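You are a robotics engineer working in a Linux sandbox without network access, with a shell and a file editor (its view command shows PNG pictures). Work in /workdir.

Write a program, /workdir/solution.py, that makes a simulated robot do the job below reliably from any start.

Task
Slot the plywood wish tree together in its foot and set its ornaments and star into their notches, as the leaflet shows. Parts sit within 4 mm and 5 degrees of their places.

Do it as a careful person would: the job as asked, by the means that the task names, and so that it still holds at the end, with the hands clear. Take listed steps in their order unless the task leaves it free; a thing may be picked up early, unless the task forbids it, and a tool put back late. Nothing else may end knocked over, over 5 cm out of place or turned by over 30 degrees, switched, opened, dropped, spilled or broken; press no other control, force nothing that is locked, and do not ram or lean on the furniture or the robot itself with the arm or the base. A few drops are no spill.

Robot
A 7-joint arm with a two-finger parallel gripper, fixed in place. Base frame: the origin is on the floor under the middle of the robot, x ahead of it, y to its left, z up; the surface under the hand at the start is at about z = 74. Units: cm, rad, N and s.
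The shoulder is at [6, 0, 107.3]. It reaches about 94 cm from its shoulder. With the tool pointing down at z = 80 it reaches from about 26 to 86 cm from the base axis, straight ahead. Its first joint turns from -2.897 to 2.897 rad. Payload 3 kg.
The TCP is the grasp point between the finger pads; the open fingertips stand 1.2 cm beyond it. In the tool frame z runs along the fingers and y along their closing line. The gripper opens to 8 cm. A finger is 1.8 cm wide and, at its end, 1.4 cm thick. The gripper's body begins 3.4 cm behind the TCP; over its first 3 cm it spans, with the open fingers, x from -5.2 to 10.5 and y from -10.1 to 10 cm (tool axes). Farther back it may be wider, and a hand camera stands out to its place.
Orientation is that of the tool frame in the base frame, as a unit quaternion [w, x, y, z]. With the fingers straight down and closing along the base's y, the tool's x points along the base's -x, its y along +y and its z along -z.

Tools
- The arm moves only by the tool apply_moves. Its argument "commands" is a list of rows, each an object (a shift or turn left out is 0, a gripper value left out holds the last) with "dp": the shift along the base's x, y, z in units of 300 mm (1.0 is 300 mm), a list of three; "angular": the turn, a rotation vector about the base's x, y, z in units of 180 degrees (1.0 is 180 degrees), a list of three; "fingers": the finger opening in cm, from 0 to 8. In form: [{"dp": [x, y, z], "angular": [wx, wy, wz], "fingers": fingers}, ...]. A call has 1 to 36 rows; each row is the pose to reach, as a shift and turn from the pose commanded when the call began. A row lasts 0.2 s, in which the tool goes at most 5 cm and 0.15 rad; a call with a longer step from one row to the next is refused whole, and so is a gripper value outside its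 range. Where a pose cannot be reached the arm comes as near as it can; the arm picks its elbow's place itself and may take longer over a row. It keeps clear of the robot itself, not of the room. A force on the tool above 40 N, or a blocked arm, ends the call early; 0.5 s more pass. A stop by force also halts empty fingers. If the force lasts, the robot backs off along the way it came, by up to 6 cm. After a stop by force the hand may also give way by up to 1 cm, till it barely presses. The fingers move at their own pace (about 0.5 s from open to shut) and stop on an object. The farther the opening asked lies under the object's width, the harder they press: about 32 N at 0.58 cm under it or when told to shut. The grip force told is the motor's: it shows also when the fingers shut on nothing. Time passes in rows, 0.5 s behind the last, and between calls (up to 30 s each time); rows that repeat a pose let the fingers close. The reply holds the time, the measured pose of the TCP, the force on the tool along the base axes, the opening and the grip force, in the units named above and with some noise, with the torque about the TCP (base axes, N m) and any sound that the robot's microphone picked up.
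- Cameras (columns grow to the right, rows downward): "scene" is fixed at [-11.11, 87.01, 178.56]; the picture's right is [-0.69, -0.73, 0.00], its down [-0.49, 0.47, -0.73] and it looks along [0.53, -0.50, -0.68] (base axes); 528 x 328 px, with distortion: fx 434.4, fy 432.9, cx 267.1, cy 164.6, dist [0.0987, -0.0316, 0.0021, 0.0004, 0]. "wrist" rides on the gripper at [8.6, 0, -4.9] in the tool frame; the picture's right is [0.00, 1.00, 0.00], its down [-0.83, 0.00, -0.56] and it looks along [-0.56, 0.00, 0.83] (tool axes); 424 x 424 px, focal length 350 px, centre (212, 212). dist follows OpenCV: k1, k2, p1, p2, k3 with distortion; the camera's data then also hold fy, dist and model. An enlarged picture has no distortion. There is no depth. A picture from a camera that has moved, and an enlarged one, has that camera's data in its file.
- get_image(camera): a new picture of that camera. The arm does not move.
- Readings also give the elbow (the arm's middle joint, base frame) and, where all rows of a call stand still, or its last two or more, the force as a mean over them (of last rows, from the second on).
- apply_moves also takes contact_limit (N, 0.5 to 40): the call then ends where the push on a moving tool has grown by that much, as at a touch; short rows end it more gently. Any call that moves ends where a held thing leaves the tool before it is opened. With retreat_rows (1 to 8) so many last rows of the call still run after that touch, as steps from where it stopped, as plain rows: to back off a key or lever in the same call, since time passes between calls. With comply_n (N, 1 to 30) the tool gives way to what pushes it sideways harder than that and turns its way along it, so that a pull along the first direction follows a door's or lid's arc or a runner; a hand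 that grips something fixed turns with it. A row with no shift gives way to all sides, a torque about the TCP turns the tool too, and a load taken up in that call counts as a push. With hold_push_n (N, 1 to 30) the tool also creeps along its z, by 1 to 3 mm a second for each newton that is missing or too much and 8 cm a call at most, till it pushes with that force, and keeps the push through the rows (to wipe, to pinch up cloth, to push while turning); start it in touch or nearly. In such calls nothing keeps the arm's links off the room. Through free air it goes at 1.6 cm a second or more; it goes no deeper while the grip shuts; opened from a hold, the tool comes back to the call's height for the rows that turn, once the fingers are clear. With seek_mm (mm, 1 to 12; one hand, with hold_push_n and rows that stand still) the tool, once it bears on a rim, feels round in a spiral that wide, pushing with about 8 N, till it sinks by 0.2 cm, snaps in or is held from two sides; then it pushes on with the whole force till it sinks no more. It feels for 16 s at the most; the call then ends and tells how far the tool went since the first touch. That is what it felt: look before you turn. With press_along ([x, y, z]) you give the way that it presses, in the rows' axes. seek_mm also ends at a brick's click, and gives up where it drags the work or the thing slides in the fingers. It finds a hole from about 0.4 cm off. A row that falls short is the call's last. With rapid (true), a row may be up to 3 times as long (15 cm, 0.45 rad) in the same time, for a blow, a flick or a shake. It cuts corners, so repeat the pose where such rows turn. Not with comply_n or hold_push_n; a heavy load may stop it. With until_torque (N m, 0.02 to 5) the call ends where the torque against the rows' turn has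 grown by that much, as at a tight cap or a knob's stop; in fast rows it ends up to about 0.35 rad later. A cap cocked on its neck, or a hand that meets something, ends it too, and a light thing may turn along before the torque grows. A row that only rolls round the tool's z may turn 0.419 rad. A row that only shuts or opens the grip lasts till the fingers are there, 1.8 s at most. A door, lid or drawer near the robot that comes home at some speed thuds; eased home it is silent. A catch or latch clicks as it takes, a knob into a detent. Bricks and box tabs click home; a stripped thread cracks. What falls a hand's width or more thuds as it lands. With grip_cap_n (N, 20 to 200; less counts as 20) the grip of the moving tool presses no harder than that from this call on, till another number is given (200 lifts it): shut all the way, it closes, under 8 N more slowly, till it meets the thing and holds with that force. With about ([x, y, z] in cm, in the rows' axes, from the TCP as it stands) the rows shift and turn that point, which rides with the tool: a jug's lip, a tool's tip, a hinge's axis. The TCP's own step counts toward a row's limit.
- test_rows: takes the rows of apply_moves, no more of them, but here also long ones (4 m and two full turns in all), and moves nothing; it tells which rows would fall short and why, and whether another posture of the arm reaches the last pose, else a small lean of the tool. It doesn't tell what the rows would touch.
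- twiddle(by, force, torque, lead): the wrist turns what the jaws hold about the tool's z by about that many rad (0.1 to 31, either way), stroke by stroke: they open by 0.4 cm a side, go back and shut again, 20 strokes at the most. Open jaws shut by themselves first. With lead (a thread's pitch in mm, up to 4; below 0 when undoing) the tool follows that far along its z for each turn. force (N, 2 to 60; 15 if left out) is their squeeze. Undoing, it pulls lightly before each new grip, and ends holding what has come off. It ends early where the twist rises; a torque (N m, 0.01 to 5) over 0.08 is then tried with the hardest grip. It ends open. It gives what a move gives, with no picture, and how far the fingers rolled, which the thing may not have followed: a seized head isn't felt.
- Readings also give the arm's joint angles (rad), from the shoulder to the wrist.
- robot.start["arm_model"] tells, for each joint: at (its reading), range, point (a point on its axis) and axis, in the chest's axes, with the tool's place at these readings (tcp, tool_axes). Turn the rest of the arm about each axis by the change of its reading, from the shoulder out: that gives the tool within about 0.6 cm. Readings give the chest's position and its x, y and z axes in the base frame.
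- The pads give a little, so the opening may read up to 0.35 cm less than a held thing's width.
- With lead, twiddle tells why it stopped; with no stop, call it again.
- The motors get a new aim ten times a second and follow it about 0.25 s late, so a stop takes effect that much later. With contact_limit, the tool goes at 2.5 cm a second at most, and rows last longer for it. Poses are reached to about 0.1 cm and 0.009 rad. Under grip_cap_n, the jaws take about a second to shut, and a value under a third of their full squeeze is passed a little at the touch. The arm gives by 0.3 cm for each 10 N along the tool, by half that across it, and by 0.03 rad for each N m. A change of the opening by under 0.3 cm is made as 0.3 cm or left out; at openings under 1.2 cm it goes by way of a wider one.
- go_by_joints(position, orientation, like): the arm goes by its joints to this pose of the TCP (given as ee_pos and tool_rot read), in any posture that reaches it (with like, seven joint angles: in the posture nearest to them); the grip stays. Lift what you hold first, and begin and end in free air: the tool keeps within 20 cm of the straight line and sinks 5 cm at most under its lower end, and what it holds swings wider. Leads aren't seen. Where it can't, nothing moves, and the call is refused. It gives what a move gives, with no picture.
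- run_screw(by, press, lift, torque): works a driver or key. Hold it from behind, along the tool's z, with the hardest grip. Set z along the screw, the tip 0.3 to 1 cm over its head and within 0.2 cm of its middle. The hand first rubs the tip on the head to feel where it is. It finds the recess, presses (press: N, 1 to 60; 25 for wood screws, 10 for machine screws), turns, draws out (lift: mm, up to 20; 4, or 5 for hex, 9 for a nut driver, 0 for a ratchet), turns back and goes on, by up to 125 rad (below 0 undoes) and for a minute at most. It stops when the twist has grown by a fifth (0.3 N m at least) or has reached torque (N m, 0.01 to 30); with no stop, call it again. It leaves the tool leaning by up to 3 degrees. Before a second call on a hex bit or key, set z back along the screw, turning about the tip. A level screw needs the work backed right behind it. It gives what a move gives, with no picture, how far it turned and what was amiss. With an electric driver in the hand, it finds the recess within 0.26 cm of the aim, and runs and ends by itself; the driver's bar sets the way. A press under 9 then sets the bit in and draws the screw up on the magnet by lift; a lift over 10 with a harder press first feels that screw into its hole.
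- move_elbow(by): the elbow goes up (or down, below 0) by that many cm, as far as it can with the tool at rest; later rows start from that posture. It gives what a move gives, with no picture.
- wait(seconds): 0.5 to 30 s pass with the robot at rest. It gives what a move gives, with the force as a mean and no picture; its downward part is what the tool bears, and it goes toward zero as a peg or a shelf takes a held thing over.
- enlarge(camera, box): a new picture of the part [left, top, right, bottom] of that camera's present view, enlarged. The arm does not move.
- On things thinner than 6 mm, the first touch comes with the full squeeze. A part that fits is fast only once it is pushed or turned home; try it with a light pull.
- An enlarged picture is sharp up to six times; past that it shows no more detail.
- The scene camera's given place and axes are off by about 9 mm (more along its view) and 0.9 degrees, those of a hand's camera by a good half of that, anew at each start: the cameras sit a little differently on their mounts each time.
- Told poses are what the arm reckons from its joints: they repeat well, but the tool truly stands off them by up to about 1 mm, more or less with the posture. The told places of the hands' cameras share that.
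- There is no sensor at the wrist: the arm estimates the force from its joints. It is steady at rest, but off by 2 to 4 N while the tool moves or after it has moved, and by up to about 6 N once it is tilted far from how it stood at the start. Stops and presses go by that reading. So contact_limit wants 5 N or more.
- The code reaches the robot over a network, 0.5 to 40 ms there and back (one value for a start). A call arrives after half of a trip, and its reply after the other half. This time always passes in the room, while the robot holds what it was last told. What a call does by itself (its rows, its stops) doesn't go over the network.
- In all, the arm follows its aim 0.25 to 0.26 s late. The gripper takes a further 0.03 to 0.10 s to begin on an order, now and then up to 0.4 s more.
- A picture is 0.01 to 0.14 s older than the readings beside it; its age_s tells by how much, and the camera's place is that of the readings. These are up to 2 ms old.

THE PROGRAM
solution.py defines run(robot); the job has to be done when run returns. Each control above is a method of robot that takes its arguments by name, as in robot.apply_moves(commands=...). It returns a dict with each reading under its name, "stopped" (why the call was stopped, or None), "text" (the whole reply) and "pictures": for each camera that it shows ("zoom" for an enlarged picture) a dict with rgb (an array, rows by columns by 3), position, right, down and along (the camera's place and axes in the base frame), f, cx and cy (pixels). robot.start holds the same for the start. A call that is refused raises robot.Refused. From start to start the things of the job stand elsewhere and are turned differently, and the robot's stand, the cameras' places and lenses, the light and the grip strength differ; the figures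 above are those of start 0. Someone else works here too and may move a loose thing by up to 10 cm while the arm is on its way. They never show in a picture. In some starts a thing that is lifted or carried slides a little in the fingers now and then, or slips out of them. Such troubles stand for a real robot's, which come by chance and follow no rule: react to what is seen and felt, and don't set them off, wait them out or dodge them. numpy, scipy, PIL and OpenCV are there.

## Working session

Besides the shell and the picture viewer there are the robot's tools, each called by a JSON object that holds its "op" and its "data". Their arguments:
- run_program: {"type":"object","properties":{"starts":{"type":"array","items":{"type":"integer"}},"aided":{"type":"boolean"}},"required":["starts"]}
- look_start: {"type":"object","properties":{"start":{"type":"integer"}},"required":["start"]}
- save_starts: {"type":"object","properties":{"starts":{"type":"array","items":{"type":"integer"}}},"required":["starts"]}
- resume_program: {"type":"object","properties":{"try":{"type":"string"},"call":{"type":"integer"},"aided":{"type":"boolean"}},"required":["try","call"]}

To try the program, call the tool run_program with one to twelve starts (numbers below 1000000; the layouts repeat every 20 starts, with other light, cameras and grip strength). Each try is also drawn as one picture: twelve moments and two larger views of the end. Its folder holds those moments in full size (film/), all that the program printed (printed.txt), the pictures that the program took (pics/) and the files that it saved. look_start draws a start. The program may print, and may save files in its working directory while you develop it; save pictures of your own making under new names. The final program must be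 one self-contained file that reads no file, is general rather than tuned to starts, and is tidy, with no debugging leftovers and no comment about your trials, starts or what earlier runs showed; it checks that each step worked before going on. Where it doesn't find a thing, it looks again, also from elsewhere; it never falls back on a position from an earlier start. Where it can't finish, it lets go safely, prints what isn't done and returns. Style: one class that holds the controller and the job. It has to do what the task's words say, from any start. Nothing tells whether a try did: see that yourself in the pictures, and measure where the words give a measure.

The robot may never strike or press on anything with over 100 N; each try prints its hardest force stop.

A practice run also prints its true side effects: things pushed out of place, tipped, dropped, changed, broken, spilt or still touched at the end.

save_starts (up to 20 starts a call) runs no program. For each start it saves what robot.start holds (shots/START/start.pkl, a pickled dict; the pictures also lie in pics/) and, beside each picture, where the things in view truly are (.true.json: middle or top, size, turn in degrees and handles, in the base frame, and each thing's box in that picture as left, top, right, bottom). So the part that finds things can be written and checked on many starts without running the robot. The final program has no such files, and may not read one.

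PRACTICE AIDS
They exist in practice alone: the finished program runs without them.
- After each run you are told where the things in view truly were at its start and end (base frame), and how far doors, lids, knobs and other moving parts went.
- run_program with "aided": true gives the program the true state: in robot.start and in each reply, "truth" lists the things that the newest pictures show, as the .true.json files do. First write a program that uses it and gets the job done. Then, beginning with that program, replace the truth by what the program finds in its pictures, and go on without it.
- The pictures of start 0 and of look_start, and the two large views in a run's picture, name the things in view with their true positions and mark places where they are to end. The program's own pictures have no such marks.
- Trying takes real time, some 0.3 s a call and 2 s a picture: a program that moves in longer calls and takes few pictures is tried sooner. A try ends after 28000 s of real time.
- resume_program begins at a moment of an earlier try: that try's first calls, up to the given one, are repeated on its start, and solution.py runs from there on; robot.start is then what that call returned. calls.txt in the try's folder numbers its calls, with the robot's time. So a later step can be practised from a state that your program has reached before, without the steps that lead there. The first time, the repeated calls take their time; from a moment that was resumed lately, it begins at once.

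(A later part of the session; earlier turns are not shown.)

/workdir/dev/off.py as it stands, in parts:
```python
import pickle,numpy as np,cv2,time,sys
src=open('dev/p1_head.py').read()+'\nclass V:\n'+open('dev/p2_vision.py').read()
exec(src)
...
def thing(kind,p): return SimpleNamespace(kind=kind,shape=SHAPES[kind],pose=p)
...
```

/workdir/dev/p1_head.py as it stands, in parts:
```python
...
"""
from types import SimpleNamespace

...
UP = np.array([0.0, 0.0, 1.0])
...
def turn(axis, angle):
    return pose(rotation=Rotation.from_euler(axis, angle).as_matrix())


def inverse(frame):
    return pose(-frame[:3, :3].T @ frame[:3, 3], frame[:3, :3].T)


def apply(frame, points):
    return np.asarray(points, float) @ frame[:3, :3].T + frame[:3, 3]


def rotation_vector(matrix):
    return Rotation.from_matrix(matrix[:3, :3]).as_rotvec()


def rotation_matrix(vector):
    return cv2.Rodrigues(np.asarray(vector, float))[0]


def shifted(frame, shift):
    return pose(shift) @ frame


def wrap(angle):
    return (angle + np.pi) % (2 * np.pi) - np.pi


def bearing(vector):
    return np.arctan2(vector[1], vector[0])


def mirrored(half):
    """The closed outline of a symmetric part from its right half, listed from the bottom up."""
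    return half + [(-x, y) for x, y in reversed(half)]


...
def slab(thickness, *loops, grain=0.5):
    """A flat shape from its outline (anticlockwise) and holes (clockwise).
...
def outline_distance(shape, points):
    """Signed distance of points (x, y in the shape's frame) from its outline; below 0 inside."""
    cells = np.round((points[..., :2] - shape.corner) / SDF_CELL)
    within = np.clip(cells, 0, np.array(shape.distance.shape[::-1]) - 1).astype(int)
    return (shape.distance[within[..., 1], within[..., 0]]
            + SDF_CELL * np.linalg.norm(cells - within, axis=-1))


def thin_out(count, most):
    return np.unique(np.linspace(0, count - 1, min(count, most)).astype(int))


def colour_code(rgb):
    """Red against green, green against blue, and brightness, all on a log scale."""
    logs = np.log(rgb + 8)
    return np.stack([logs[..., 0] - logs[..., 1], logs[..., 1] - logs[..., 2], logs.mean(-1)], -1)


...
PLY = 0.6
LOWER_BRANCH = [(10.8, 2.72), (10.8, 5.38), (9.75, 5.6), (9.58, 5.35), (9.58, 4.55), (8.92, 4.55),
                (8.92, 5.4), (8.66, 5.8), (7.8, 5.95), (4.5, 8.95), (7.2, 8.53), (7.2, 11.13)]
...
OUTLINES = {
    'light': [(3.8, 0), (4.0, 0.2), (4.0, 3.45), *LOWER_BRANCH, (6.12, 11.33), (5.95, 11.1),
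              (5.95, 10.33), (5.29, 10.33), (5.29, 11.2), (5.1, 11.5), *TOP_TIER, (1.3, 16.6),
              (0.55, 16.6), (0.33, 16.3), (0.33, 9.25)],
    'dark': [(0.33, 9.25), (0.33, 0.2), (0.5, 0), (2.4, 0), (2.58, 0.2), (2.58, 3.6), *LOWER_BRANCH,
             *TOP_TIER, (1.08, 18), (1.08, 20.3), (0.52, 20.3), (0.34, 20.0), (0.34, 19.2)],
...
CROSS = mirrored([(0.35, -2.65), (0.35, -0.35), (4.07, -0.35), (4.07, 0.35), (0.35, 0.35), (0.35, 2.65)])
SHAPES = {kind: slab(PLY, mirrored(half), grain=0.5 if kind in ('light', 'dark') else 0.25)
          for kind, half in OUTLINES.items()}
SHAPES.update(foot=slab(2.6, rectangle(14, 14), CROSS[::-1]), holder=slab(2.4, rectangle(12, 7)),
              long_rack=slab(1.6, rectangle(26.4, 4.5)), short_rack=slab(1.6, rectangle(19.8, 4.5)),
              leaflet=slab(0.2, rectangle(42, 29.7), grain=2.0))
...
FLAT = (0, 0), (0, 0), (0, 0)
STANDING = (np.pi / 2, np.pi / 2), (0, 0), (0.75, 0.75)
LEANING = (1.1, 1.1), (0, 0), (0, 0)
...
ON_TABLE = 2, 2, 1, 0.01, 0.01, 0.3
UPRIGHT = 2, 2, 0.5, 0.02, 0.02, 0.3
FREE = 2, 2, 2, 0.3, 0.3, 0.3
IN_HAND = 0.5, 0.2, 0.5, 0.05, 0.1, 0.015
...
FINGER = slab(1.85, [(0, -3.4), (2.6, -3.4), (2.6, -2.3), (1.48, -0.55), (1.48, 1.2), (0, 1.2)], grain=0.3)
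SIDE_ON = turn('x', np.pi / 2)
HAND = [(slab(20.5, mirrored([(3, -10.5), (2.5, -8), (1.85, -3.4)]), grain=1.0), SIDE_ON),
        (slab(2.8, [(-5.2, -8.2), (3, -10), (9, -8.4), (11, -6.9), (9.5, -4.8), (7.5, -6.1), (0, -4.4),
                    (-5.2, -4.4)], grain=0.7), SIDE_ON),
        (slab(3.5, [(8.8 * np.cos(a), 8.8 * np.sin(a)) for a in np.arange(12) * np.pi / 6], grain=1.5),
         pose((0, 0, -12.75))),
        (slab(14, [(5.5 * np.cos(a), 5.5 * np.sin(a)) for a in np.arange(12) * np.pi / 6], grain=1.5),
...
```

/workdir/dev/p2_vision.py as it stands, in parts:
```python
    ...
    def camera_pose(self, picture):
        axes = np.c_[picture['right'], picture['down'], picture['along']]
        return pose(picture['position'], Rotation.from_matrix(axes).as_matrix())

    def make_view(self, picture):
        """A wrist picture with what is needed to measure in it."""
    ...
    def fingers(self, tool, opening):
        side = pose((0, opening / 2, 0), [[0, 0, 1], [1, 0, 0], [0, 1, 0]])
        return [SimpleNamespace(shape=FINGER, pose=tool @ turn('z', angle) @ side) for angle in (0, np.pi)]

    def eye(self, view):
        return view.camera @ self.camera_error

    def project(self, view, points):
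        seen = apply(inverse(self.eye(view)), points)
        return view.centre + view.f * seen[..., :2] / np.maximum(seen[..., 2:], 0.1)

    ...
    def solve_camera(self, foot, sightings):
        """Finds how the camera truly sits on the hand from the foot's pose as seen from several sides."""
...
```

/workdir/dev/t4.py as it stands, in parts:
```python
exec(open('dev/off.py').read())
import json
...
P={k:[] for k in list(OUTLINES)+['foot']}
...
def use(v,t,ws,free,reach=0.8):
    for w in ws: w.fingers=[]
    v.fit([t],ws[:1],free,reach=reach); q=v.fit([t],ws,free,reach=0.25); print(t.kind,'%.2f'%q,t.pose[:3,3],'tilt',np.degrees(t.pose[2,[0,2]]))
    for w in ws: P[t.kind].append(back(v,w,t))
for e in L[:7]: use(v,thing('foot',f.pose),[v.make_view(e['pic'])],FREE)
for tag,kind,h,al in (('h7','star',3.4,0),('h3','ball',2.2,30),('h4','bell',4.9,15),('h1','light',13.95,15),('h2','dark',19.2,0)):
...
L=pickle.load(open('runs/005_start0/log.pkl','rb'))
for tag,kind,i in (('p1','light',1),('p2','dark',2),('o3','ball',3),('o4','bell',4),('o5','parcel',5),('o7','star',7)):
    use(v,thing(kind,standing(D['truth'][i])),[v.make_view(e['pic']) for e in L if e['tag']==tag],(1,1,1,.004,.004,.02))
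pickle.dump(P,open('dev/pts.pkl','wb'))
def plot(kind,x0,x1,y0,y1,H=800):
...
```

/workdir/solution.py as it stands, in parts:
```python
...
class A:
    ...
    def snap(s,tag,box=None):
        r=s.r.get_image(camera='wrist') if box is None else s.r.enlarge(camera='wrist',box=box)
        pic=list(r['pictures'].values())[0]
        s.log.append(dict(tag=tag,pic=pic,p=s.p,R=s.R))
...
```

View /workdir/dev/m.png

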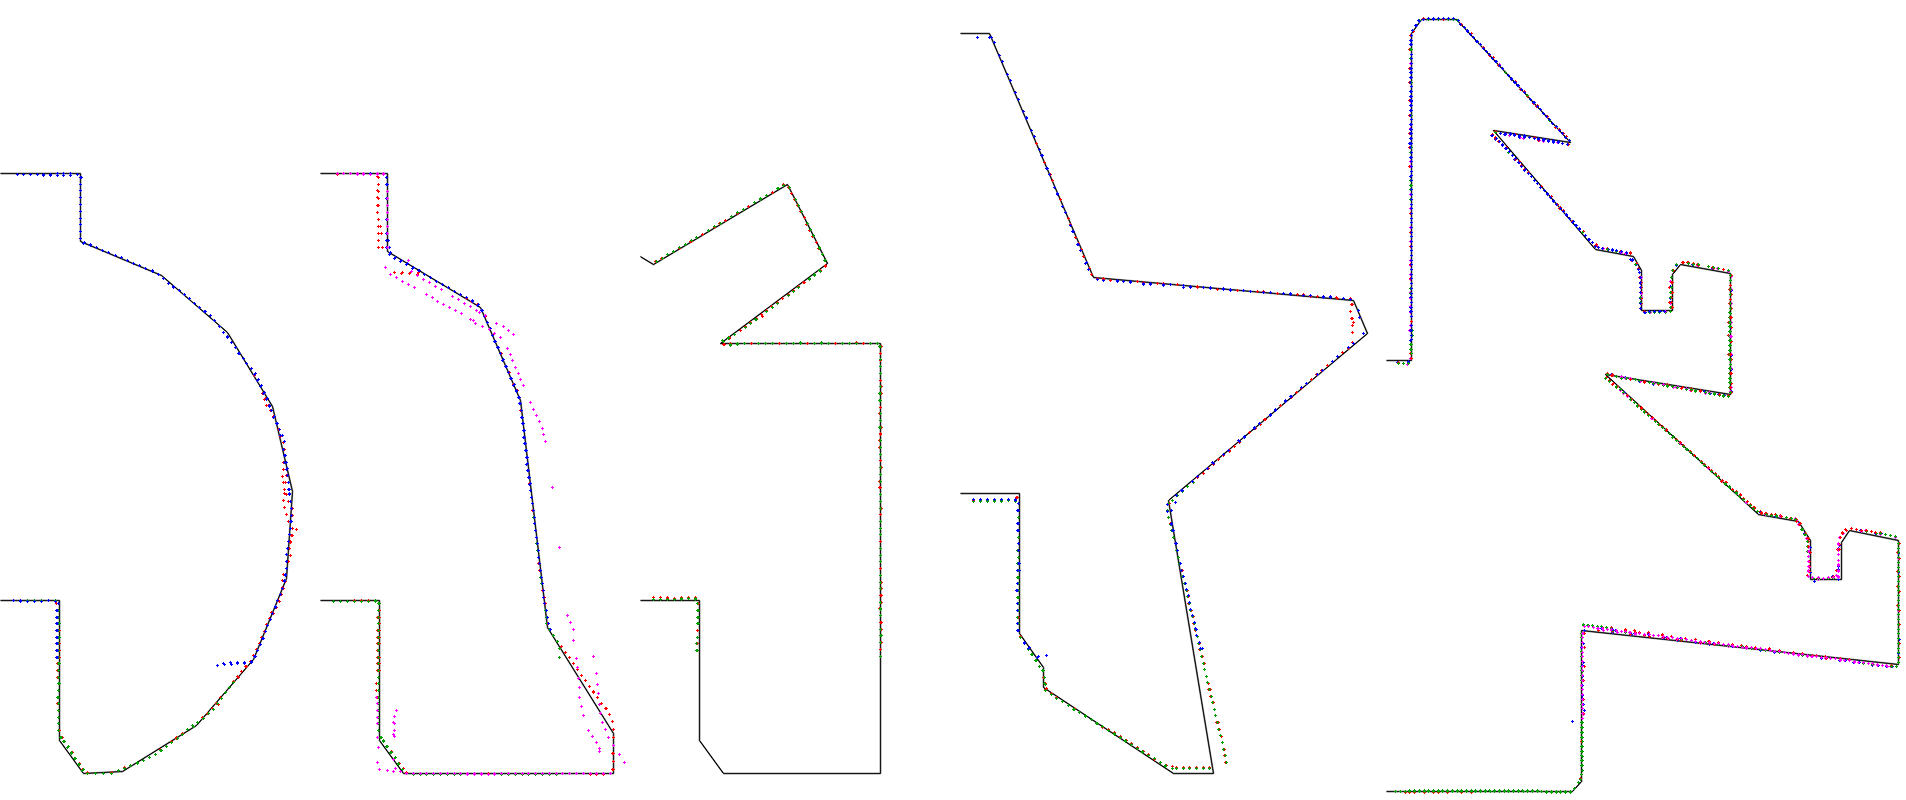

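```bash
cd /workdir; cat > dev/t5.py <<'E'
import io,contextlib
exec(open('dev/off.py').read())
body=open('dev/t4.py').read().split('\n',1)[1].split("pickle.dump")[0].replace("('o4','bell',4),","").replace("for e in L[:7]: use(v,thing('foot',f.pose),[v.make_view(e['pic'])],FREE)","for e in L[:6]: use(v,thing('foot',f.pose),[v.make_view(e['pic'])],FREE)")
def segd(p,V):
    a=V[:-1]; d=V[1:]-a; t=np.clip(((p[:,None]-a)*d).sum(-1)/(d*d).sum(-1),0,1); r=p[:,None]-a-t[...,None]*d
    k=np.linalg.norm(r,axis=-1).argmin(1); n=np.c_[d[:,1],-d[:,0]]/np.linalg.norm(d,axis=1)[:,None]; return ((p-a[k])*n[k]).sum(1)
for it in range(3):
    with contextlib.redirect_stdout(io.StringIO()): exec(body)
    for kind in OUTLINES:
        p=np.vstack(P[kind]); p[:,0]=np.abs(p[:,0]); V0=np.array(OUTLINES[kind],float)
        def res(x):
            V=x.reshape(-1,2); W=np.vstack([[-0.01,V[0,1]],V,[-0.01,V[-1,1]]]); return np.r_[segd(p,W)/0.01,(V-V0).ravel()/0.05]
        V=least_squares(res,V0.ravel(),loss='soft_l1').x.reshape(-1,2); V[:,1]-=V[:,1].min() if kind!='parcel' else 0
        OUTLINES[kind]=[tuple(x) for x in V]; SHAPES[kind]=slab(PLY,mirrored(OUTLINES[kind]),grain=0.5 if kind in('light','dark') else .25)
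        if it==2: print(kind,np.round(V,2).tolist())
p=np.abs(np.vstack(P['foot']))
print('foot',np.median(p[(p[:,1]<.25)&(p[:,0]<5),0]),np.median(p[(p[:,0]>1)&(p[:,0]<3.7),1][p[(p[:,0]>1)&(p[:,0]<3.7),1]<1]),np.median(p[(p[:,0]<.25)&(p[:,1]<5),1]),np.median(p[(p[:,1]>1)&(p[:,1]<2.3)&(p[:,0]<1),0]))
E
python3 dev/t5.py
```

```text
Traceback (most recent call last):
  File "/workdir/dev/t5.py", line 8, in <module>
    with contextlib.redirect_stdout(io.StringIO()): exec(body)
                                                    ~~~~^^^^^^
  File "<string>", line 11, in <module>
  File "<string>", line 6, in mk
TypeError: 'numpy.ndarray' object is not callable
```

```bash
cd /workdir; sed -i 's/V=least_squares(res,V0.ravel(),loss=.soft_l1.).x.reshape(-1,2); V\[:,1\]-=V\[:,1\].min()/VV=least_squares(res,V0.ravel(),loss="soft_l1").x.reshape(-1,2); VV[:,1]-=VV[:,1].min()/; s/tuple(x) for x in V\]/tuple(x) for x in VV]/; s/np.round(V,2)/np.round(VV,2)/' dev/t5.py; python3 dev/t5.py
```

```text
light [[3.8, 0.0], [4.01, 0.31], [4.01, 3.57], [10.8, 2.68], [10.81, 5.5], [9.7, 5.69], [9.52, 5.45], [9.52, 4.62], [8.87, 4.59], [8.87, 5.42], [8.62, 5.86], [7.8, 6.01], [4.43, 8.99], [7.2, 8.49], [7.2, 11.22], [6.09, 11.41], [5.93, 11.16], [5.91, 10.32], [5.27, 10.32], [5.26, 11.14], [5.02, 11.59], [4.3, 11.73], [2.0, 14.22], [3.82, 13.9], [1.3, 16.62], [0.53, 16.62], [0.33, 16.31], [0.33, 9.21]]
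dark [[0.34, 9.23], [0.34, 0.42], [0.53, 0.0], [2.41, 0.01], [2.6, 0.36], [2.59, 3.6], [10.78, 2.71], [10.78, 5.47], [9.75, 5.63], [9.53, 5.45], [9.52, 4.58], [8.85, 4.56], [8.84, 5.44], [8.57, 5.84], [7.8, 5.97], [4.4, 8.98], [7.19, 8.5], [7.19, 11.16], [4.3, 11.66], [1.99, 14.19], [3.78, 13.89], [1.1, 17.97], [1.09, 20.27], [0.54, 20.26], [0.35, 19.98], [0.33, 19.17]]
ball [[0.33, 1.32], [0.34, 0.32], [0.56, 0.0], [0.98, 0.11], [1.47, 0.48], [1.82, 0.94], [2.02, 1.42], [2.08, 1.94], [2.0, 2.61], [1.61, 3.34], [1.07, 3.78], [0.5, 4.02], [0.5, 4.52]]
bell [[0.34, 1.3], [0.33, 0.31], [0.54, 0.0], [2.1, 0.0], [2.09, 0.42], [1.6, 1.11], [1.39, 2.82], [1.1, 3.51], [0.37, 3.91], [0.39, 4.5]]
parcel [[0.33, 1.32], [0.32, 0.25], [0.52, 0.0], [1.7, 0.0], [1.7, 3.23], [0.51, 3.22], [1.3, 3.82], [1.0, 4.43], [-0.0, 3.83]]
star [[0.33, 2.0], [0.33, 1.0], [0.52, 0.72], [0.54, 0.57], [1.46, 0.0], [1.91, 0.0], [1.44, 1.97], [2.84, 3.18], [2.84, 3.51], [0.89, 3.66], [0.14, 5.47]]
foot 4.083346053606722 0.33937296855183163 2.683004371105471 0.341156661242755
```

```bash
cd /workdir; python3 - <<'E'
s=open('dev/p1_head.py').read()
a=s.index('LOWER_BRANCH = '); b=s.index('SHAPES = ')
s=s[:a]+'''LOWER_TIERS = [(10.8, 2.7), (10.8, 5.48), (9.73, 5.67), (9.53, 5.4), (9.53, 4.6), (8.87, 4.6), (8.87, 5.43),
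               (8.6, 5.86), (7.8, 6.0), (4.4, 9.0), (7.2, 8.5), (7.2, 11.2)]
TOP_TIER = [(4.3, 11.7), (2.0, 14.2), (3.8, 13.9)]
ORNAMENT_SLOT = [(0.33, 1.3), (0.33, 0.32), (0.54, 0)]
OUTLINES = {
    'light': [(3.8, 0), (4.0, 0.33), (4.0, 3.58), *LOWER_TIERS, (6.12, 11.39), (5.93, 11.12), (5.93, 10.3),
              (5.27, 10.3), (5.27, 11.14), (5.02, 11.57), *TOP_TIER, (1.3, 16.6), (0.53, 16.6),
              (0.33, 16.28), (0.33, 9.2)],
    'dark': [(0.33, 9.22), (0.33, 0.37), (0.53, 0), (2.4, 0), (2.6, 0.35), (2.6, 3.6), *LOWER_TIERS, *TOP_TIER,
             (1.1, 18.0), (1.1, 20.3), (0.53, 20.3), (0.33, 19.98), (0.33, 19.2)],
    'ball': [*ORNAMENT_SLOT, (0.98, 0.1), (1.47, 0.47), (1.82, 0.93), (2.02, 1.41), (2.08, 1.93), (2.0, 2.6),
             (1.61, 3.32), (1.07, 3.76), (0.5, 4.0), (0.5, 4.5)],
    'bell': [*ORNAMENT_SLOT, (2.1, 0), (2.1, 0.4), (1.6, 1.1), (1.4, 2.8), (1.1, 3.5), (0.4, 3.9), (0.4, 4.5)],
    'parcel': [*ORNAMENT_SLOT, (1.7, 0), (1.7, 3.2), (0.5, 3.2), (1.3, 3.8), (1.0, 4.4), (0, 3.8)],
    'star': [(0.33, 2.0), (0.33, 1.0), (0.53, 0.72), (0.53, 0.57), (1.46, 0), (1.91, 0), (1.44, 1.97),
             (2.85, 3.18), (2.85, 3.51), (0.89, 3.66), (0.14, 5.47)],
}
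CROSS = mirrored([(0.34, -2.68), (0.34, -0.34), (4.08, -0.34), (4.08, 0.34), (0.34, 0.34), (0.34, 2.68)])
'''+s[b:]
s+='''PADDING = 0.5
DOWNWARD = turn('y', np.pi)
CAMERA_PITCH = 0.6
OTHER_FACE = turn('y', np.pi)


def grips(height, pad, width, opening, tilts, rolls=(0,)):
    """Holds across a part's width, with the camera before its face.

    The point `pad` (tool x, z) lies on the part's middle line at `height`; the hand leans away
    from the face by a tilt and sideways by a roll, both in degrees.
    """
    upright = pose(rotation=[[0, -1, 0], [0, 0, -1], [1, 0, 0]])
    return [SimpleNamespace(width=width, opening=opening,
                            tool=pose((0, height, 0)) @ turn('z', np.radians(roll)) @ turn('x', np.radians(tilt))
                            @ upright @ pose((-pad[0], 0, -pad[1])))
            for roll in rolls for tilt in tilts]


# Holds in order of preference: with the middle of the pads, or with their tips.
MIDDLE, TIP = (0, 0.33), (0, 1.2)
GRIPS = {
    'light': grips(13.9, MIDDLE, 7.55, 8, (10, 20, 28, 36, 45, 52)),
    'dark': grips(19.15, MIDDLE, 2.2, 4, (0, 10, 20, 30, 40)),
    'ball': grips(2.15, MIDDLE, 4.15, 5.2, (30, 36)) + grips(4.07, TIP, 1.0, 2.2, (18, 26))
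            + grips(4.17, TIP, 1.0, 2.2, (18,), (8, -8, 15, -15)),
    'bell': grips(2.3, MIDDLE, 3.1, 4.6, (30, 36)) + grips(3.98, TIP, 0.8, 2.2, (18, 26)),
    'parcel': grips(2.6, MIDDLE, 3.4, 4.2, (25, 18, 32)),
    'star': grips(3.35, MIDDLE, 5.7, 6.5, (10, 0, 20, 30)),
}

# The leaflet's steps. A seat: the part, what it sits in, where, and how far above that it is clear.
ACROSS = turn('y', np.pi / 2)
STEPS = [
    [('light', 'foot', pose((0, 0, -0.3)) @ SIDE_ON, 2.3)],
    [('dark', 'foot', pose((0, 0, -0.3)) @ SIDE_ON @ ACROSS, 17.3)],
    [(kind, panel, pose((x, 3.3, 0)) @ ACROSS, 3.0)
     for kind, panel in (('bell', 'dark'), ('ball', 'light')) for x in (-9.2, 9.2)],
    [('parcel', 'light', pose((x, 9.0, 0)) @ ACROSS, 3.0) for x in (-5.6, 5.6)],
    [('star', 'dark', pose((0, 17.2, 0)) @ ACROSS, 3.5)],
]
'''
open('dev/p1_head.py','w').write(s)
E
cat > dev/p0_arm.py <<'E'


class WishTree:
    """The controller and the job. A step that fails raises RuntimeError and is taken up again."""

    def __init__(self, robot):
        self.robot, self.reading = robot, robot.start
        self.aim = self.tool()
        self.opening = 8.0

        model = robot.start['arm_model']
        chest = pose(robot.start['chest position'], np.transpose(robot.start['chest axes']))
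        self.rest_angles = np.array(model['at'])
        self.joint_axes = np.array(model['axis']) @ chest[:3, :3].T
        self.joint_points = apply(chest, model['point'])
        self.rest_tool = chest @ pose(model['tcp'], np.transpose(model['tool_axes']))
        self.joint_limits = np.transpose(model['range']) + [[0.12], [-0.12]]
        self.joint_limits[0, 3] = 0.72  # Below this the elbow is all but straight.
        self.shoulder = self.joint_points[0]
        self.hand_cloud = np.vstack([apply(place, shape.cloud) for shape, place in HAND])

        self.camera_in_tool = inverse(self.aim) @ self.camera_pose(robot.start['pictures']['wrist'])
        self.camera_error = np.eye(4)
        self.table, self.table_tint = 74.0, None

        self.things = []
        self.held = self.in_hand = self.grip = None
        self.steps = [[SimpleNamespace(kind=kind, bearer=bearer, offset=offset, rise=rise, part=None)
                       for kind, bearer, offset, rise in step] for step in STEPS]

    # ------------------------------------------------------------------ the arm

    def tool(self):
        w, x, y, z = self.reading['tool_rot']
        return pose(self.reading['ee_pos'], Rotation.from_quat([x, y, z, w]).as_matrix())

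    def azimuth(self, point):
        return bearing(point - self.shoulder)

    def stance(self, tool):
        """A tool pose as position, lean from straight down, and heading within the wrist's range."""
        axis = np.cross(-UP, tool[:3, 2])
        lean = axis / (np.linalg.norm(axis) + 1e-9) * np.arccos(np.clip(-tool[2, 2], -1, 1))
        middle = self.azimuth(tool[:3, 3]) + np.pi / 4
        return np.r_[tool[:3, 3], lean, middle + wrap(bearing(rotation_matrix(-lean) @ -tool[:3, 0]) - middle)]

    def posture(self, tool):
        """Joint angles that reach the pose with room to spare, or None."""
        ahead = self.azimuth(tool[:3, 3])
        angles = np.clip([ahead, 0.2, 0, 1.8, 0, 1.0, ahead - self.stance(tool)[6]], *self.joint_limits)
        for _ in range(40):
            frame, axes, points = np.eye(4), [], []
            for angle, axis, point in zip(angles - self.rest_angles, self.joint_axes, self.joint_points):
                axes.append(frame[:3, :3] @ axis)
                points.append(apply(frame, point))
                rotation = rotation_matrix(axis * angle)
                frame = frame @ pose(point - rotation @ point, rotation)
            frame = frame @ self.rest_tool
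            miss = np.r_[(tool - frame)[:3, 3] / 30, rotation_vector(tool[:3, :3] @ frame[:3, :3].T)]
            if np.linalg.norm(miss) < 0.002:
                return angles
            slopes = np.c_[np.cross(axes, frame[:3, 3] - points) / 30, axes]
            step = slopes @ np.linalg.solve(slopes.T @ slopes + 0.001 * np.eye(6), miss)
            angles = np.clip(angles + step * min(1, 0.4 / np.abs(step).max()), *self.joint_limits)
        return None

    def gap(self, points, padding, others):
        """The least distance between padded points and the things; 3 cm and more count alike."""
        least = 3.0
        for thing in others:
            local = apply(inverse(thing.pose), points)
            beyond = np.abs(local[:, 2]) - thing.shape.half
            near = (beyond < 4) & (np.abs(local - thing.shape.centre).max(1) < thing.shape.radius + 4)
            if near.any():
                sides = np.c_[outline_distance(thing.shape, local[near]), beyond[near]]
                distance = np.linalg.norm(np.maximum(sides, 0), axis=1) + np.minimum(sides.max(1), 0)
                least = min(least, (distance - padding[near]).min())
        return least

    def clearance(self, tool, opening, spare=None, load=None):
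        """How far the hand and its load (points in the tool frame) keep off all but the spared thing."""
        clouds = [apply(finger.pose, FINGER.cloud) for finger in self.fingers(np.eye(4), opening)]
        points = apply(tool, np.vstack([self.hand_cloud, *clouds] + ([] if load is None else [load])))
        padding = PADDING * (np.arange(len(points)) < len(self.hand_cloud))
        others = [thing for thing in self.things if thing is not spare]
        return min((points[:, 2] - padding).min() - self.table, self.gap(points, padding, others))

    def line(self, start, goal, pace=4.0):
        """Poses, one a row, that ease from one pose to the other at up to `pace` cm a row."""
        first, last = self.stance(start), self.stance(goal)
        change = last - first
        turning = np.linalg.norm(change[3:6]) + abs(change[6])
        count = int(np.ceil(np.pi / 2 * max(np.linalg.norm(change[:3]) / pace, turning / 0.13, 1e-3)))
        stances = first + change * (1 - np.cos(np.arange(1, count + 1) * np.pi / count))[:, None] / 2
        return [pose(s[:3], rotation_matrix(s[3:6])) @ turn('z', s[6]) @ DOWNWARD for s in stances]

    def rows(self, poses):
        return [{'dp': ((target - self.aim)[:3, 3] / 30).tolist(), 'fingers': self.opening,
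                 'angular': (rotation_vector(target[:3, :3] @ self.aim[:3, :3].T) / np.pi).tolist()}
                for target in poses]

    def follow(self, poses, rest=1):
        """Runs through the poses and rests at the last; raises if the arm is stopped or loses its load."""
        poses = list(poses) + [poses[-1]] * rest
        for first in range(0, len(poses), 20):
            batch = poses[first:first + 20]
            self.reading = self.robot.apply_moves(commands=self.rows(batch))
            off = inverse(batch[-1]) @ self.tool()
            astray = np.linalg.norm(off[:3, 3]) > 1.0 or np.linalg.norm(rotation_vector(off)) > 0.06
            self.aim = self.tool() if self.reading['stopped'] or astray else batch[-1]
            if self.held:
                self.held.pose = self.tool() @ self.in_hand
                if self.reading['width'] < 0.4:
                    self.lose(self.held)
            if self.reading['stopped'] or astray:
                raise RuntimeError(self.reading['stopped'] or 'the arm fell short of its pose')

    def move(self, goal, pace=1.0, rest=1):
        self.follow(self.line(self.aim, goal, pace), rest)

    def set_fingers(self, opening):
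        self.opening = float(opening)
        self.follow([self.aim], rest=3)

    def drawn_in(self, tool, extra):
        """The pose, drawn toward the shoulder as far as reaching it takes, and by `extra` more."""
        inward = np.append((self.shoulder - tool[:3, 3])[:2], 0)
        for distance in np.arange(0, np.linalg.norm(inward) - 32, 2.0):
            if self.posture(shifted(tool, inward / np.linalg.norm(inward) * distance)) is not None:
                return shifted(tool, inward / np.linalg.norm(inward) * (distance + extra))
        return tool

    def routes(self, goal):
        """Ways to the goal that keep clear of the known things, the lowest first."""
        load = None if self.held is None else apply(self.in_hand, self.held.shape.cloud)
        opening = self.opening if self.held is None else self.reading['width']
        ends = [self.aim, goal]
        end_gaps = [self.clearance(end, opening, self.held, load) for end in ends]

        def clear(tool):
            allowed = min(1.5, *(gap - 0.3 + 0.1 * np.linalg.norm((tool - end)[:3, 3])
                                 for gap, end in zip(end_gaps, ends)))
            return self.clearance(tool, opening, self.held, load) >= allowed

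        for extra in (0, 5, 12):
            for level in (0, 10, 15, 20, 26, 32, 38, 44):
                corners = [self.drawn_in(shifted(end, UP * max(0, self.table + level - end[2, 3])), extra)
                           for end in ends] if level else []
                legs = list(zip([self.aim] + corners, corners + [goal]))
                if all(clear(tool) for leg in legs for tool in self.line(*leg, pace=2.5)):
                    yield [tool for leg in legs for tool in self.line(*leg)]

    def in_reach(self, poses):
        reply = self.robot.test_rows(commands=self.rows([poses[k] for k in thin_out(len(poses), 30)]))
        return 'fall short' not in reply['text']

    def unwind(self):
        """Takes the arm up into free air and there into its plainest posture."""
        free = self.drawn_in(shifted(self.aim, UP * max(0, self.table + 46 - self.aim[2, 3])), 10)
        route = next(self.routes(free), None)
        angles = self.posture(free)
        if route is None or angles is None:
            raise RuntimeError('no way up into free air')
        self.follow(route)
        x, y, z, w = Rotation.from_matrix(free[:3, :3]).as_quat()
        self.reading = self.robot.go_by_joints(position=free[:3, 3].tolist(), orientation=[w, x, y, z],
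                                               like=angles.tolist())
        self.aim = self.tool()

    def travel(self, goal, then=()):
        """Goes to the goal round the known things, in a posture that also reaches the poses `then`."""
        for attempt in range(2):
            for route in islice(self.routes(goal), 6):
                if self.in_reach(route + list(then)):
                    return self.follow(route, rest=2)
            if attempt == 0:
                self.unwind()
        raise RuntimeError('found no free way for the arm')
E
cat > dev/p3_job.py <<'E'

    # ------------------------------------------------------------------ looking about

    def snap(self, *things, margin=1.5):
        """A wrist picture, enlarged to show the things."""
        box = 0, 0, 424, 424
        if things:
            start = self.robot.start['pictures']['wrist']
            lens = SimpleNamespace(camera=self.tool() @ self.camera_in_tool, f=start['f'],
                                   centre=np.array([start['cx'], start['cy']]))
            points = np.vstack([apply(thing.pose, thing.shape.cloud[::7]) for thing in things])
            pixels = np.clip(self.project(lens, points), 0, 424)
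            distance = np.linalg.norm(points - lens.camera[:3, 3], axis=1).mean()
            side = int(np.clip(np.ptp(pixels, axis=0).max() + 2 * margin * lens.f / distance, 85, 424))
            left, top = np.clip((pixels.min(0) + pixels.max(0) - side) / 2, 0, 424 - side).astype(int).tolist()
            box = left, top, left + side, top + side
        if box[2] - box[0] > 400:
            return self.make_view(self.robot.get_image(camera='wrist')['pictures']['wrist'])
        return self.make_view(self.robot.enlarge(camera='wrist', box=list(box))['pictures']['zoom'])

    def look_at(self, point, heading, pitch, distance):
        """Brings the camera to look at the point, from as near the wanted side as is free."""
        load = None if self.held is None else apply(self.in_hand, self.held.shape.cloud)
        toward_front = np.sign(wrap(self.azimuth(point) - heading))
        for swing, steeper, farther in sorted(product((0, 0.25, 0.5, 0.9), (0, 0.2, -0.2), (0, 6, 14)),
                                              key=lambda change: np.abs(change) @ (4, 3, 0.1)):
            axes = turn('z', heading + toward_front * swing) @ turn('y', CAMERA_PITCH + steeper - pitch) @ DOWNWARD
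            camera = axes @ self.camera_in_tool
            tool = shifted(axes, point - (distance + farther) * camera[:3, 2] - camera[:3, 3])
            if self.clearance(tool, 8, self.held, load) > 2.5 and self.posture(tool) is not None:
                if self.held is None and self.opening < 8:
                    self.set_fingers(8)
                return self.travel(tool)
        raise RuntimeError('found no place to look from')

    def facing(self, direction, point):
        """The heading along or against the direction that looks away from the robot at the point."""
        ahead = self.azimuth(point) + 0.15
        return ahead + wrap(2 * (bearing(direction) - ahead)) / 2

    def lookouts(self, middle):
        """Pictures of the table from high up, ever farther to both sides of an azimuth."""
        for azimuth in middle + 0.5 * np.array([0, 1, -1, 2, -2, 3, -3, 4, -4]):
            if abs(azimuth) < 2.1:
                place = pose(self.shoulder * (1, 1, 0)) @ turn('z', azimuth) @ pose((38, 0, self.table + 44))
                if self.aim[2, 3] < place[2, 3] - 1 and not self.things:
                    self.move(shifted(self.aim, UP * (place - self.aim)[2, 3]), pace=4)
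                self.travel(place @ turn('y', -0.1) @ DOWNWARD)
                view = self.snap()
                if self.table_tint is None:
                    codes = colour_code(view.rgb).reshape(-1, 3)
                    self.table_tint = np.median(codes[(codes > (0.06, 0.06, 4.2)).all(1), :2], axis=0)
                yield view

    def of_kind(self, *kinds):
        return [thing for thing in self.things if thing.kind in kinds]

    def forget(self, *things):
        self.things = [thing for thing in self.things if not any(thing is other for other in things)]

    def best_match(self, kind, views, resting, near=None, least=0.65):
        matches = [self.detect(kind, view, resting, near) for view in views]
        return max((m for m in matches if m and m.quality > least), key=lambda m: m.quality, default=None)

    def measure_foot(self, foot, view):
        """Fits the foot, taking care that its long slot is not mistaken for the short one."""
        trials = [SimpleNamespace(kind='foot', shape=foot.shape, pose=foot.pose @ turn('z', angle))
                  for angle in (0, np.pi / 2)]
        self.forget(foot)
        for trial in trials:
            self.fit([trial], [view], FREE, reach=1.5)
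            trial.quality = self.fit([trial], [view], FREE, reach=0.3)
        self.things.append(foot)
        return max(trials, key=lambda trial: trial.quality)

    def calibrate(self, foot):
        """Looks at the foot from several sides to place both it and the camera exactly."""
        sightings = []
        for swing, pitch, distance in ((0, 0.6, 28), (0.8, 0.8, 28), (0, 0.1, 28), (-0.7, 0.8, 28), (0, 1.1, 26)):
            self.look_at(foot.pose[:3, 3] + UP, self.azimuth(foot.pose[:3, 3]) + swing, pitch, distance)
            view = self.snap(foot, margin=2.5)
            seen = self.measure_foot(foot, view)
            if seen.quality < 0.75:
                return False
            if sightings and seen.pose[:3, 0] @ foot.pose[:3, 0] < 0:
                seen.pose = seen.pose @ turn('z', np.pi)
            foot.pose = seen.pose
            sightings.append((view.camera, inverse(self.eye(view)) @ seen.pose))
        return self.solve_camera(foot, sightings) < 2

    def add_panel(self, panel):
        across = turn('z', bearing(panel.pose[:3, 0]))
        holder = SimpleNamespace(kind='holder', shape=SHAPES['holder'],
                                 pose=pose((*panel.pose[:2, 3], self.table + 1.2)) @ across)
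        self.things += [panel, holder]

    def wanted(self, kind):
        return sum(seat.kind == kind for step in self.steps for seat in step) - len(self.of_kind(kind))

    def read_rack(self, hint):
        """Looks at a rack from its front and notes it and the ornaments that stand in it."""
        middle = hint.pose[:3, 3]
        self.look_at(middle + UP, self.facing(hint.pose[:3, 1], middle), 0.85, 33)
        view = self.snap()
        racks = [self.best_match(kind, [view], FLAT, (middle, 8)) for kind in ('long_rack', 'short_rack')]
        rack = max(filter(None, racks), key=lambda match: match.quality, default=None)
        if rack:
            self.things.append(rack)
            view = self.snap(rack)
            for kind in ('ball', 'bell', 'star', 'parcel'):
                for _ in range(self.wanted(kind)):
                    near = rack.pose[:3, 3], rack.shape.radius
                    self.things += filter(None, [self.best_match(kind, [view], STANDING, near)])

    def survey(self):
        """Finds the foot, the leaflet and the parts in their holders and racks."""
        for view in self.lookouts(self.azimuth(self.aim[:3, 3])):
            foot = self.best_match('foot', [view], FLAT, (self.shoulder, 100), least=0.7)
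            if foot:
                break
        else:
            raise RuntimeError('the foot is not to be seen')
        self.things.append(foot)
        views = list(islice(self.lookouts(self.azimuth(foot.pose[:3, 3])), 3))
        self.things += filter(None, [self.best_match('leaflet', views, LEANING, (foot.pose[:3, 3], 45))])
        for kind in ('light', 'dark'):
            panel = self.best_match(kind, views, STANDING, (self.shoulder, 100))
            if panel:
                self.add_panel(panel)
        if not self.calibrate(foot):
            raise RuntimeError('the foot did not stay where it was seen')
        for thing in self.of_kind('leaflet'):
            self.fit([thing], views, ON_TABLE, reach=1.5)
        for view in views:
            for _ in range(2):
                hint = self.best_match('short_rack', [view], FLAT, (self.shoulder, 100), least=0.7)
                if hint:
                    self.read_rack(hint)

    # ------------------------------------------------------------------ the tree

    def seats(self):
        return [seat for step in self.steps for seat in step]

    def tree(self):
        return self.of_kind('foot') + [seat.part for seat in self.seats() if seat.part]

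    def seat_pose(self, seat):
        return self.of_kind(seat.bearer)[0].pose @ seat.offset

    def misfit(self, seat, part):
        """How far the part is off its seat, in cm and rad."""
        off = inverse(self.seat_pose(seat)) @ part.pose
        off = off @ OTHER_FACE if off[0, 0] < 0 else off
        return np.linalg.norm(apply(off, part.shape.centre) - part.shape.centre), np.linalg.norm(rotation_vector(off))

    def inspect(self, toward=None):
        """Measures the tree and each thing on it, looking in between two branches."""
        foot = self.of_kind('foot')[0]
        middle = foot.pose[:3, 3]
        ahead = self.azimuth(middle) + 0.1
        wanted = ahead if toward is None else toward + 0.2 * np.sign(wrap(ahead - toward))
        heading = wanted + wrap(4 * (bearing(foot.pose[:3, 0]) + np.pi / 4 - wanted)) / 4
        self.look_at(middle + 7 * UP, heading, 0.9, 31)
        view = self.snap(*self.tree())
        if self.fit(self.tree(), [view], ON_TABLE, reach=1.2) < 0.5:
            raise RuntimeError('the tree is not where it was')
        for thing in self.tree()[:3]:
            before = thing.pose
            if self.fit([thing], [view], (0.3, 0.3, 0.1, 0.02, 0.02, 0.03), reach=0.4) < 0.5:
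                thing.pose = before
        return view

    def turn_path(self, angle, shift):
        """Motions of the tree that turn it about its middle; it slides easily only while it turns."""
        middle = self.of_kind('foot')[0].pose[:3, 3]
        count = int(abs(angle) / 0.06) + 4
        angles = angle * (1 - np.cos(np.arange(1, count + 1) * np.pi / count)) / 2
        return [pose(middle + shift * min(1, 3.5 * abs(a) / (np.linalg.norm(shift) + 1e-9))) @ turn('z', a)
                @ pose(-middle) for a in angles]

    def plan_turn(self, angle):
        """The hold and the motions that turn the tree with the most room, or None."""
        tree = self.tree()
        handle = tree[:3][-1]
        others = [thing for thing in self.things if not any(thing is member for member in tree)]
        cloud = np.vstack([apply(thing.pose, thing.shape.cloud[::3]) for thing in tree])
        cloud = cloud[np.linalg.norm(cloud[:, :2] - tree[0].pose[:2, 3], axis=1) > 6.5]
        shifts = [np.zeros(3)] + [length * turn('z', a)[:3, 0] for length in (1.5, 3, 4.5)
                                  for a in np.arange(8) * np.pi / 4]

        def room(shift):
            least = min(self.gap(apply(motion, cloud), np.zeros(len(cloud)), others)
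                        for motion in self.turn_path(angle, shift)[1::3])
            return min(least, 0.8) - 0.05 * np.linalg.norm(shift)

        for shift in sorted(shifts, key=room, reverse=True)[:4]:
            path = self.turn_path(angle, shift)
            for grip, face in product(GRIPS[handle.kind][:3], (np.eye(4), OTHER_FACE)):
                tools = [motion @ handle.pose @ face @ grip.tool for motion in [np.eye(4)] + path]
                headings = [self.stance(tool)[6] for tool in tools]
                if np.abs(np.diff(headings)).max() < 1 and all(
                        self.posture(tool) is not None and self.clearance(tool, grip.opening, handle) > 0.2
                        for tool in [tools[0] @ pose((0, 0, -4)), tools[-1] @ pose((0, 0, -4))] + tools[::5]):
                    return handle, grip, face, shift
        return None

    def turn_tree(self, angle):
        plan = self.plan_turn(angle)
        if plan is None:
            return False
        handle, grip, face, shift = plan
        self.approach(handle, grip, face, self.tree())
        start, tree = self.aim, self.tree()
        poses = [thing.pose for thing in tree]
        try:
            self.close_on(handle, grip)
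            self.follow([motion @ start for motion in self.turn_path(angle, shift)])
        finally:
            for thing, before in zip(tree, poses):
                thing.pose = self.aim @ inverse(start) @ before
            self.let_go(grip)
        self.inspect()
        return True

    # ------------------------------------------------------------------ choosing

    def holds(self, part):
        """The grips, each with the face of the part it comes from, that the part can be taken with."""
        for grip, face in product(GRIPS[part.kind], (np.eye(4), OTHER_FACE)):
            tool = part.pose @ face @ grip.tool
            poses = tool, tool @ pose((0, 0, -2)), tool @ pose((0, 0, -4)), shifted(tool, 2.5 * UP)
            if (all(self.clearance(p, grip.opening, part) > 0.08 for p in poses)
                    and all(self.posture(p) is not None for p in poses)):
                yield grip, face

    def way_in(self, seat, part, tool_on_part, opening):
        """The seat's pose, turned to the side from which a part so held can be set in, or None."""
        ways = []
        for face in (np.eye(4), OTHER_FACE):
            place = self.seat_pose(seat) @ face
            tool = place @ tool_on_part
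            poses = tool, shifted(tool, seat.rise * UP), tool @ pose((0, 0, -4))
            if (all(self.clearance(p, opening, part) > 0.3 for p in poses)
                    and all(self.posture(p) is not None for p in poses)):
                ways.append((abs(self.stance(tool)[6] - self.azimuth(tool[:3, 3]) - 0.3), place))
        return min(ways, key=lambda way: way[0])[1] if ways else None

    def choices(self, seats, holds):
        """For each seat that can be filled as the tree stands: the seat, the part and its hold."""
        for seat in seats:
            for part, grip, face in holds:
                if part.kind == seat.kind and self.way_in(seat, part, grip.tool, grip.opening) is not None:
                    yield seat, part, grip, face
                    break

    def choose(self, seats):
        """Picks what to set next, and turns the tree first if none of the seats is in reach."""
        tree = self.tree()
        loose = [part for part in self.of_kind(*(seat.kind for seat in seats))
                 if not any(part is member for member in tree)]
        holds = [(part, grip, face) for part in loose for grip, face in self.holds(part)]
        holds.sort(key=lambda hold: [grip is hold[1] for grip in GRIPS[hold[0].kind]].index(True))
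        if not holds:
            raise RuntimeError('no part for this step can be gripped')
        choice = next(self.choices(seats, holds), None)
        if choice or len(tree) < 2:
            return choice
        poses, ranked = [thing.pose for thing in tree], []
        for angle in np.arange(-12, 13) * np.pi / 12:
            for thing, before in zip(tree, poses):
                thing.pose = self.turn_path(angle, np.zeros(3))[-1] @ before
            ranked.append((len(list(self.choices(seats, holds))), angle))
        for thing, before in zip(tree, poses):
            thing.pose = before
        counts = np.array([count for count, _ in ranked])
        steady = np.minimum(counts, np.minimum(np.r_[counts[-2], counts[:-1]], np.r_[counts[1:], counts[1]]))
        for k in np.argsort([0.3 * abs(angle) for _, angle in ranked] - counts - steady):
            if counts[k] and self.turn_tree(ranked[k][1]):
                break
        return None

    # ------------------------------------------------------------------ handling

    def lose(self, part):
        self.forget(part)
        self.held = None
        raise RuntimeError(f'the {part.kind} slipped out of the fingers')

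    def approach(self, part, grip, face, group):
        """Stops short of the part, measures it from there and puts the open fingers round it."""
        for _ in range(3):
            tool = part.pose @ face @ grip.tool
            self.opening = float(grip.opening)
            self.travel(tool @ pose((0, 0, -4)), then=[tool, shifted(tool, 2.5 * UP)])
            if self.fit(group, [self.snap(part)], UPRIGHT, reach=1.0) < 0.55:
                raise RuntimeError(f'the {part.kind} is not where it was')
            off = inverse(tool) @ part.pose @ face @ grip.tool
            if np.linalg.norm(off[:3, 3]) < 0.6 and np.linalg.norm(rotation_vector(off)) < 0.08:
                break
        tool = tool @ off
        self.move(tool @ pose((0, 0, -3)))
        self.move(tool)

    def close_on(self, part, grip):
        self.set_fingers(0)
        if abs(self.reading['width'] - grip.width) > 0.45:
            self.let_go(grip)
            raise RuntimeError(f'the fingers did not close on the {part.kind} as they should')

    def let_go(self, grip):
        self.held = None
        self.set_fingers(grip.opening)
        self.move(self.aim @ pose((0, 0, -4)))

    def pick(self, part, grip, face):
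        self.approach(part, grip, face, [part])
        self.close_on(part, grip)
        part.pose = part.pose @ face
        self.held, self.grip, self.in_hand = part, grip, inverse(self.tool()) @ part.pose
        self.move(shifted(self.aim, 2.5 * UP), pace=0.6)

    def measure_held(self):
        """Measures how the part sits in the fingers."""
        view = self.snap(self.held, margin=0.8)
        self.held.pose = view.tool @ self.in_hand
        for reach in (0.5, 1.2):
            quality = self.fit([self.held], [view], IN_HAND, view.tool[:3, :3], reach)
            if quality > 0.7:
                self.in_hand = inverse(view.tool) @ self.held.pose
                return view
        raise RuntimeError(f'the {self.held.kind} is not seen in the fingers')

    def lower(self, place, rise):
        """Lowers the held part toward the place till it meets something; gives the height left."""
        tool, trim, lag = place @ inverse(self.in_hand), np.zeros(3), None
        height = rise
        while True:
            self.move(shifted(tool, trim + height * UP), pace=0.5, rest=2)
            off = (self.held.pose - place)[:3, 3]
            lag = off[2] - height if lag is None else lag
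            if off[2] - height - lag > 0.22 or height < -0.6:
                return off[2]
            if height > rise - 1.2:
                trim -= 0.7 * off * (1, 1, 0)
            height -= 0.3

    def place(self, seat):
        part = self.held
        self.measure_held()
        for _ in range(3):
            place = self.way_in(seat, part, inverse(self.in_hand), self.grip.opening)
            if place is None:
                raise RuntimeError(f'the {part.kind} cannot be set in as it is held')
            tool = place @ inverse(self.in_hand)
            self.travel(shifted(tool, (seat.rise + 0.7) * UP), then=[tool])
            self.measure_held()
            self.fit(self.tree(), [self.snap(*self.tree())], (1, 1, 0.15, 0.003, 0.003, 0.05), reach=0.6)
            place = self.way_in(seat, part, inverse(self.in_hand), self.grip.opening)
            if place is not None and np.abs(place @ inverse(self.in_hand) - tool)[:3, 3].max() < 0.4:
                break
        rise = seat.rise
        for x, z in ((0, 0), (0, 1), (0, -1), (0, 2), (0, -2), (2, 0), (-2, 0), (0, 3), (0, -3)):
            left = self.lower(place @ pose((0.08 * x, 0, 0.08 * z)), rise)
            if left < 0.4:
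                break
            rise = left + 0.6
            self.move(shifted(self.aim, 1.0 * UP), pace=0.5)
            self.measure_held()
        else:
            self.move(shifted(self.aim, (seat.rise - left) * UP))
            raise RuntimeError(f'the {part.kind} does not go in')
        self.move(shifted(self.aim, 0.15 * UP))
        heading = self.stance(self.aim)[6]
        self.let_go(self.grip)
        seat.part = part
        part.pose = place
        self.inspect(heading)
        quality = self.fit([part], [self.snap(part)], (0.5, 0.5, 0.5, 0.1, 0.1, 0.1), reach=0.5)
        distance, angle = self.misfit(seat, part)
        print(f'{part.kind}: {distance * 10:.1f} mm and {np.degrees(angle):.1f} degrees off its seat, {quality:.2f}')

    def run(self):
        self.survey()
        for step in self.steps:
            for _ in range(8):
                seats = [seat for seat in step if seat.part is None]
                if not seats:
                    break
                choice = self.choose(seats)
                if choice:
                    self.pick(*choice[1:])
                    self.place(choice[0])


def run(robot):
    WishTree(robot).run()
E
sed -i 's/^from types import SimpleNamespace/from itertools import islice, product\nfrom types import SimpleNamespace/' dev/p1_head.py
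cat > dev/tail.py <<'E'


# ---- development logging
import pickle as _pk, time as _tm, traceback as _tb
np.set_printoptions(precision=2, suppress=True, linewidth=200)
class Dev(WishTree):
    def __init__(s, robot):
        s.f = open('log.txt', 'w'); s.n = 0; s.depth = 0; s.quiet = 0; s.views = []
        super().__init__(robot)
    def log(s, *a):
        print('%4.0f' % s.reading['time'], ' ' * s.depth, *a, file=s.f, flush=True)
    def make_view(s, pic):
        v = super().make_view(pic); v.n = s.n; s.n += 1
        s.views.append(dict(pic=pic, width=s.reading['width'], things=[(t.kind, t.pose) for t in s.things], err=s.camera_error, tint=s.table_tint, table=s.table, fits=[]))
        return v
    def detect(s, kind, view, *a, **k):
        s.quiet += 1; r = super().detect(kind, view, *a, **k); s.quiet -= 1
        if r is not None and r.quality > 0.45: s.log('detect', kind, 'v%d' % view.n, '%.2f' % r.quality, r.pose[:3, 3])
        return r
    def fit(s, group, views, *a, **k):
        b = group[0].pose; q = super().fit(group, views, *a, **k)
        if not s.quiet:
            g = group[0]; c = g.shape.centre
            s.log('fit', g.kind + '+' * (len(group) > 1), 'v%d' % views[0].n, '%.2f' % q, g.pose[:3, 3], 'd', apply(g.pose, c) - apply(b, c), np.degrees(rotation_vector(g.pose @ inverse(b))))
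            s.views[views[0].n]['fits'].append([(t.kind, t.pose) for t in group])
        return q
    def follow(s, poses, rest=1):
        try: super().follow(poses, rest)
        finally:
            r = s.reading
            s.log('  at', np.array(r['ee_pos']), 'e', (s.tool() - poses[-1])[:3, 3], 'F', r['ft_force'], 'w', r['width'], *(['q', np.array(r['joint angles'])] if len(poses) > 6 else []), r['stopped'] or '')
    def in_reach(s, poses):
        reply = s.robot.test_rows(commands=s.rows([poses[k] for k in thin_out(len(poses), 30)]))
        if 'fall short' in reply['text']: s.log('TEST', reply['text'])
        return 'fall short' not in reply['text']
def _wrap(name):
    def f(s, *a, **k):
        s.log('>' + name, *[getattr(x, 'kind', None) or ('w%.1f/%.0f' % (x.width, np.degrees(np.arctan2(-x.tool[2, 2], -x.tool[1, 2]))) if hasattr(x, 'opening') else '%.2f' % x if isinstance(x, float) else '') for x in a]); s.depth += 1
        try:
            r = getattr(WishTree, name)(s, *a, **k)
            if isinstance(r, (float, bool, np.bool_)): s.log('<' + name, round(float(r), 2))
            return r
        except RuntimeError as e:
            s.log('!!', name, e); raise
        finally: s.depth -= 1
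    setattr(Dev, name, f)
for _n in 'survey calibrate solve_camera read_rack inspect turn_tree pick place lower unwind search recover verify lay_down find_tree put_back'.split():
    if hasattr(WishTree, _n): _wrap(_n)
def run(robot):
    d = Dev(robot)
    try: d.run()
    except Exception:
        print(_tb.format_exc()[-600:]); d.log(_tb.format_exc())
    _pk.dump(dict(views=d.views, start=robot.start, things=[(t.kind, t.pose) for t in d.things]), open('views.pkl', 'wb'))
E
cat > dev/build.sh <<'E'
cd /workdir; cat dev/p1_head.py dev/p0_arm.py dev/p2_vision.py dev/p3_job.py > dev/core.py
if [ "$1" = final ]; then cp dev/core.py solution.py; else cat dev/core.py dev/tail.py > solution.py; fi
python3 -c "import solution" && wc -l solution.py
E
sh dev/build.sh; python3 - <<'E'
import sys,pickle,time; sys.path.insert(0,'/workdir')
from solution import *
r=SimpleNamespace(start=pickle.load(open('shots/0/start.pkl','rb'))); w=WishTree(r)
print(GRIPS['ball'][0].tool, len(w.hand_cloud),len(FINGER.cloud),[len(s.cloud) for s in SHAPES.values()])
t=time.time(); print(w.posture(w.aim),r.start['joint angles'],time.time()-t); print(w.stance(w.aim), w.line(w.aim,w.aim)[0]-w.aim)
t=time.time(); print(w.clearance(w.aim,8),time.time()-t)
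print(turn('y',-0.3)@DOWNWARD)
E
```

```text
1086 solution.py
[[ 0.   -1.    0.    0.  ]
 [-0.5   0.   -0.87  2.44]
 [ 0.87  0.   -0.5   0.16]
 [ 0.    0.    0.    1.  ]] 1900 524 [1453, 1500, 530, 498, 528, 620, 1921, 780, 1056, 822, 468]
[-0.26 -0.49 -0.    2.63 -0.    1.01 -0.27] [-0.244, -0.492, -0.021, 2.627, -0.01, 1.007, -0.257] 0.002145051956176758
[ 42.67  -9.94 104.78   0.    -0.     0.     0.  ] [[ 0. -0.  0.  0.]
 [-0.  0.  0.  0.]
 [-0.  0.  0.  0.]
 [ 0.  0.  0.  0.]]
3.0 0.0001704692840576172
[[-0.96  0.    0.3   0.  ]
 [ 0.    1.    0.    0.  ]
 [-0.3   0.   -0.96  0.  ]
 [ 0.    0.    0.    1.  ]]
```

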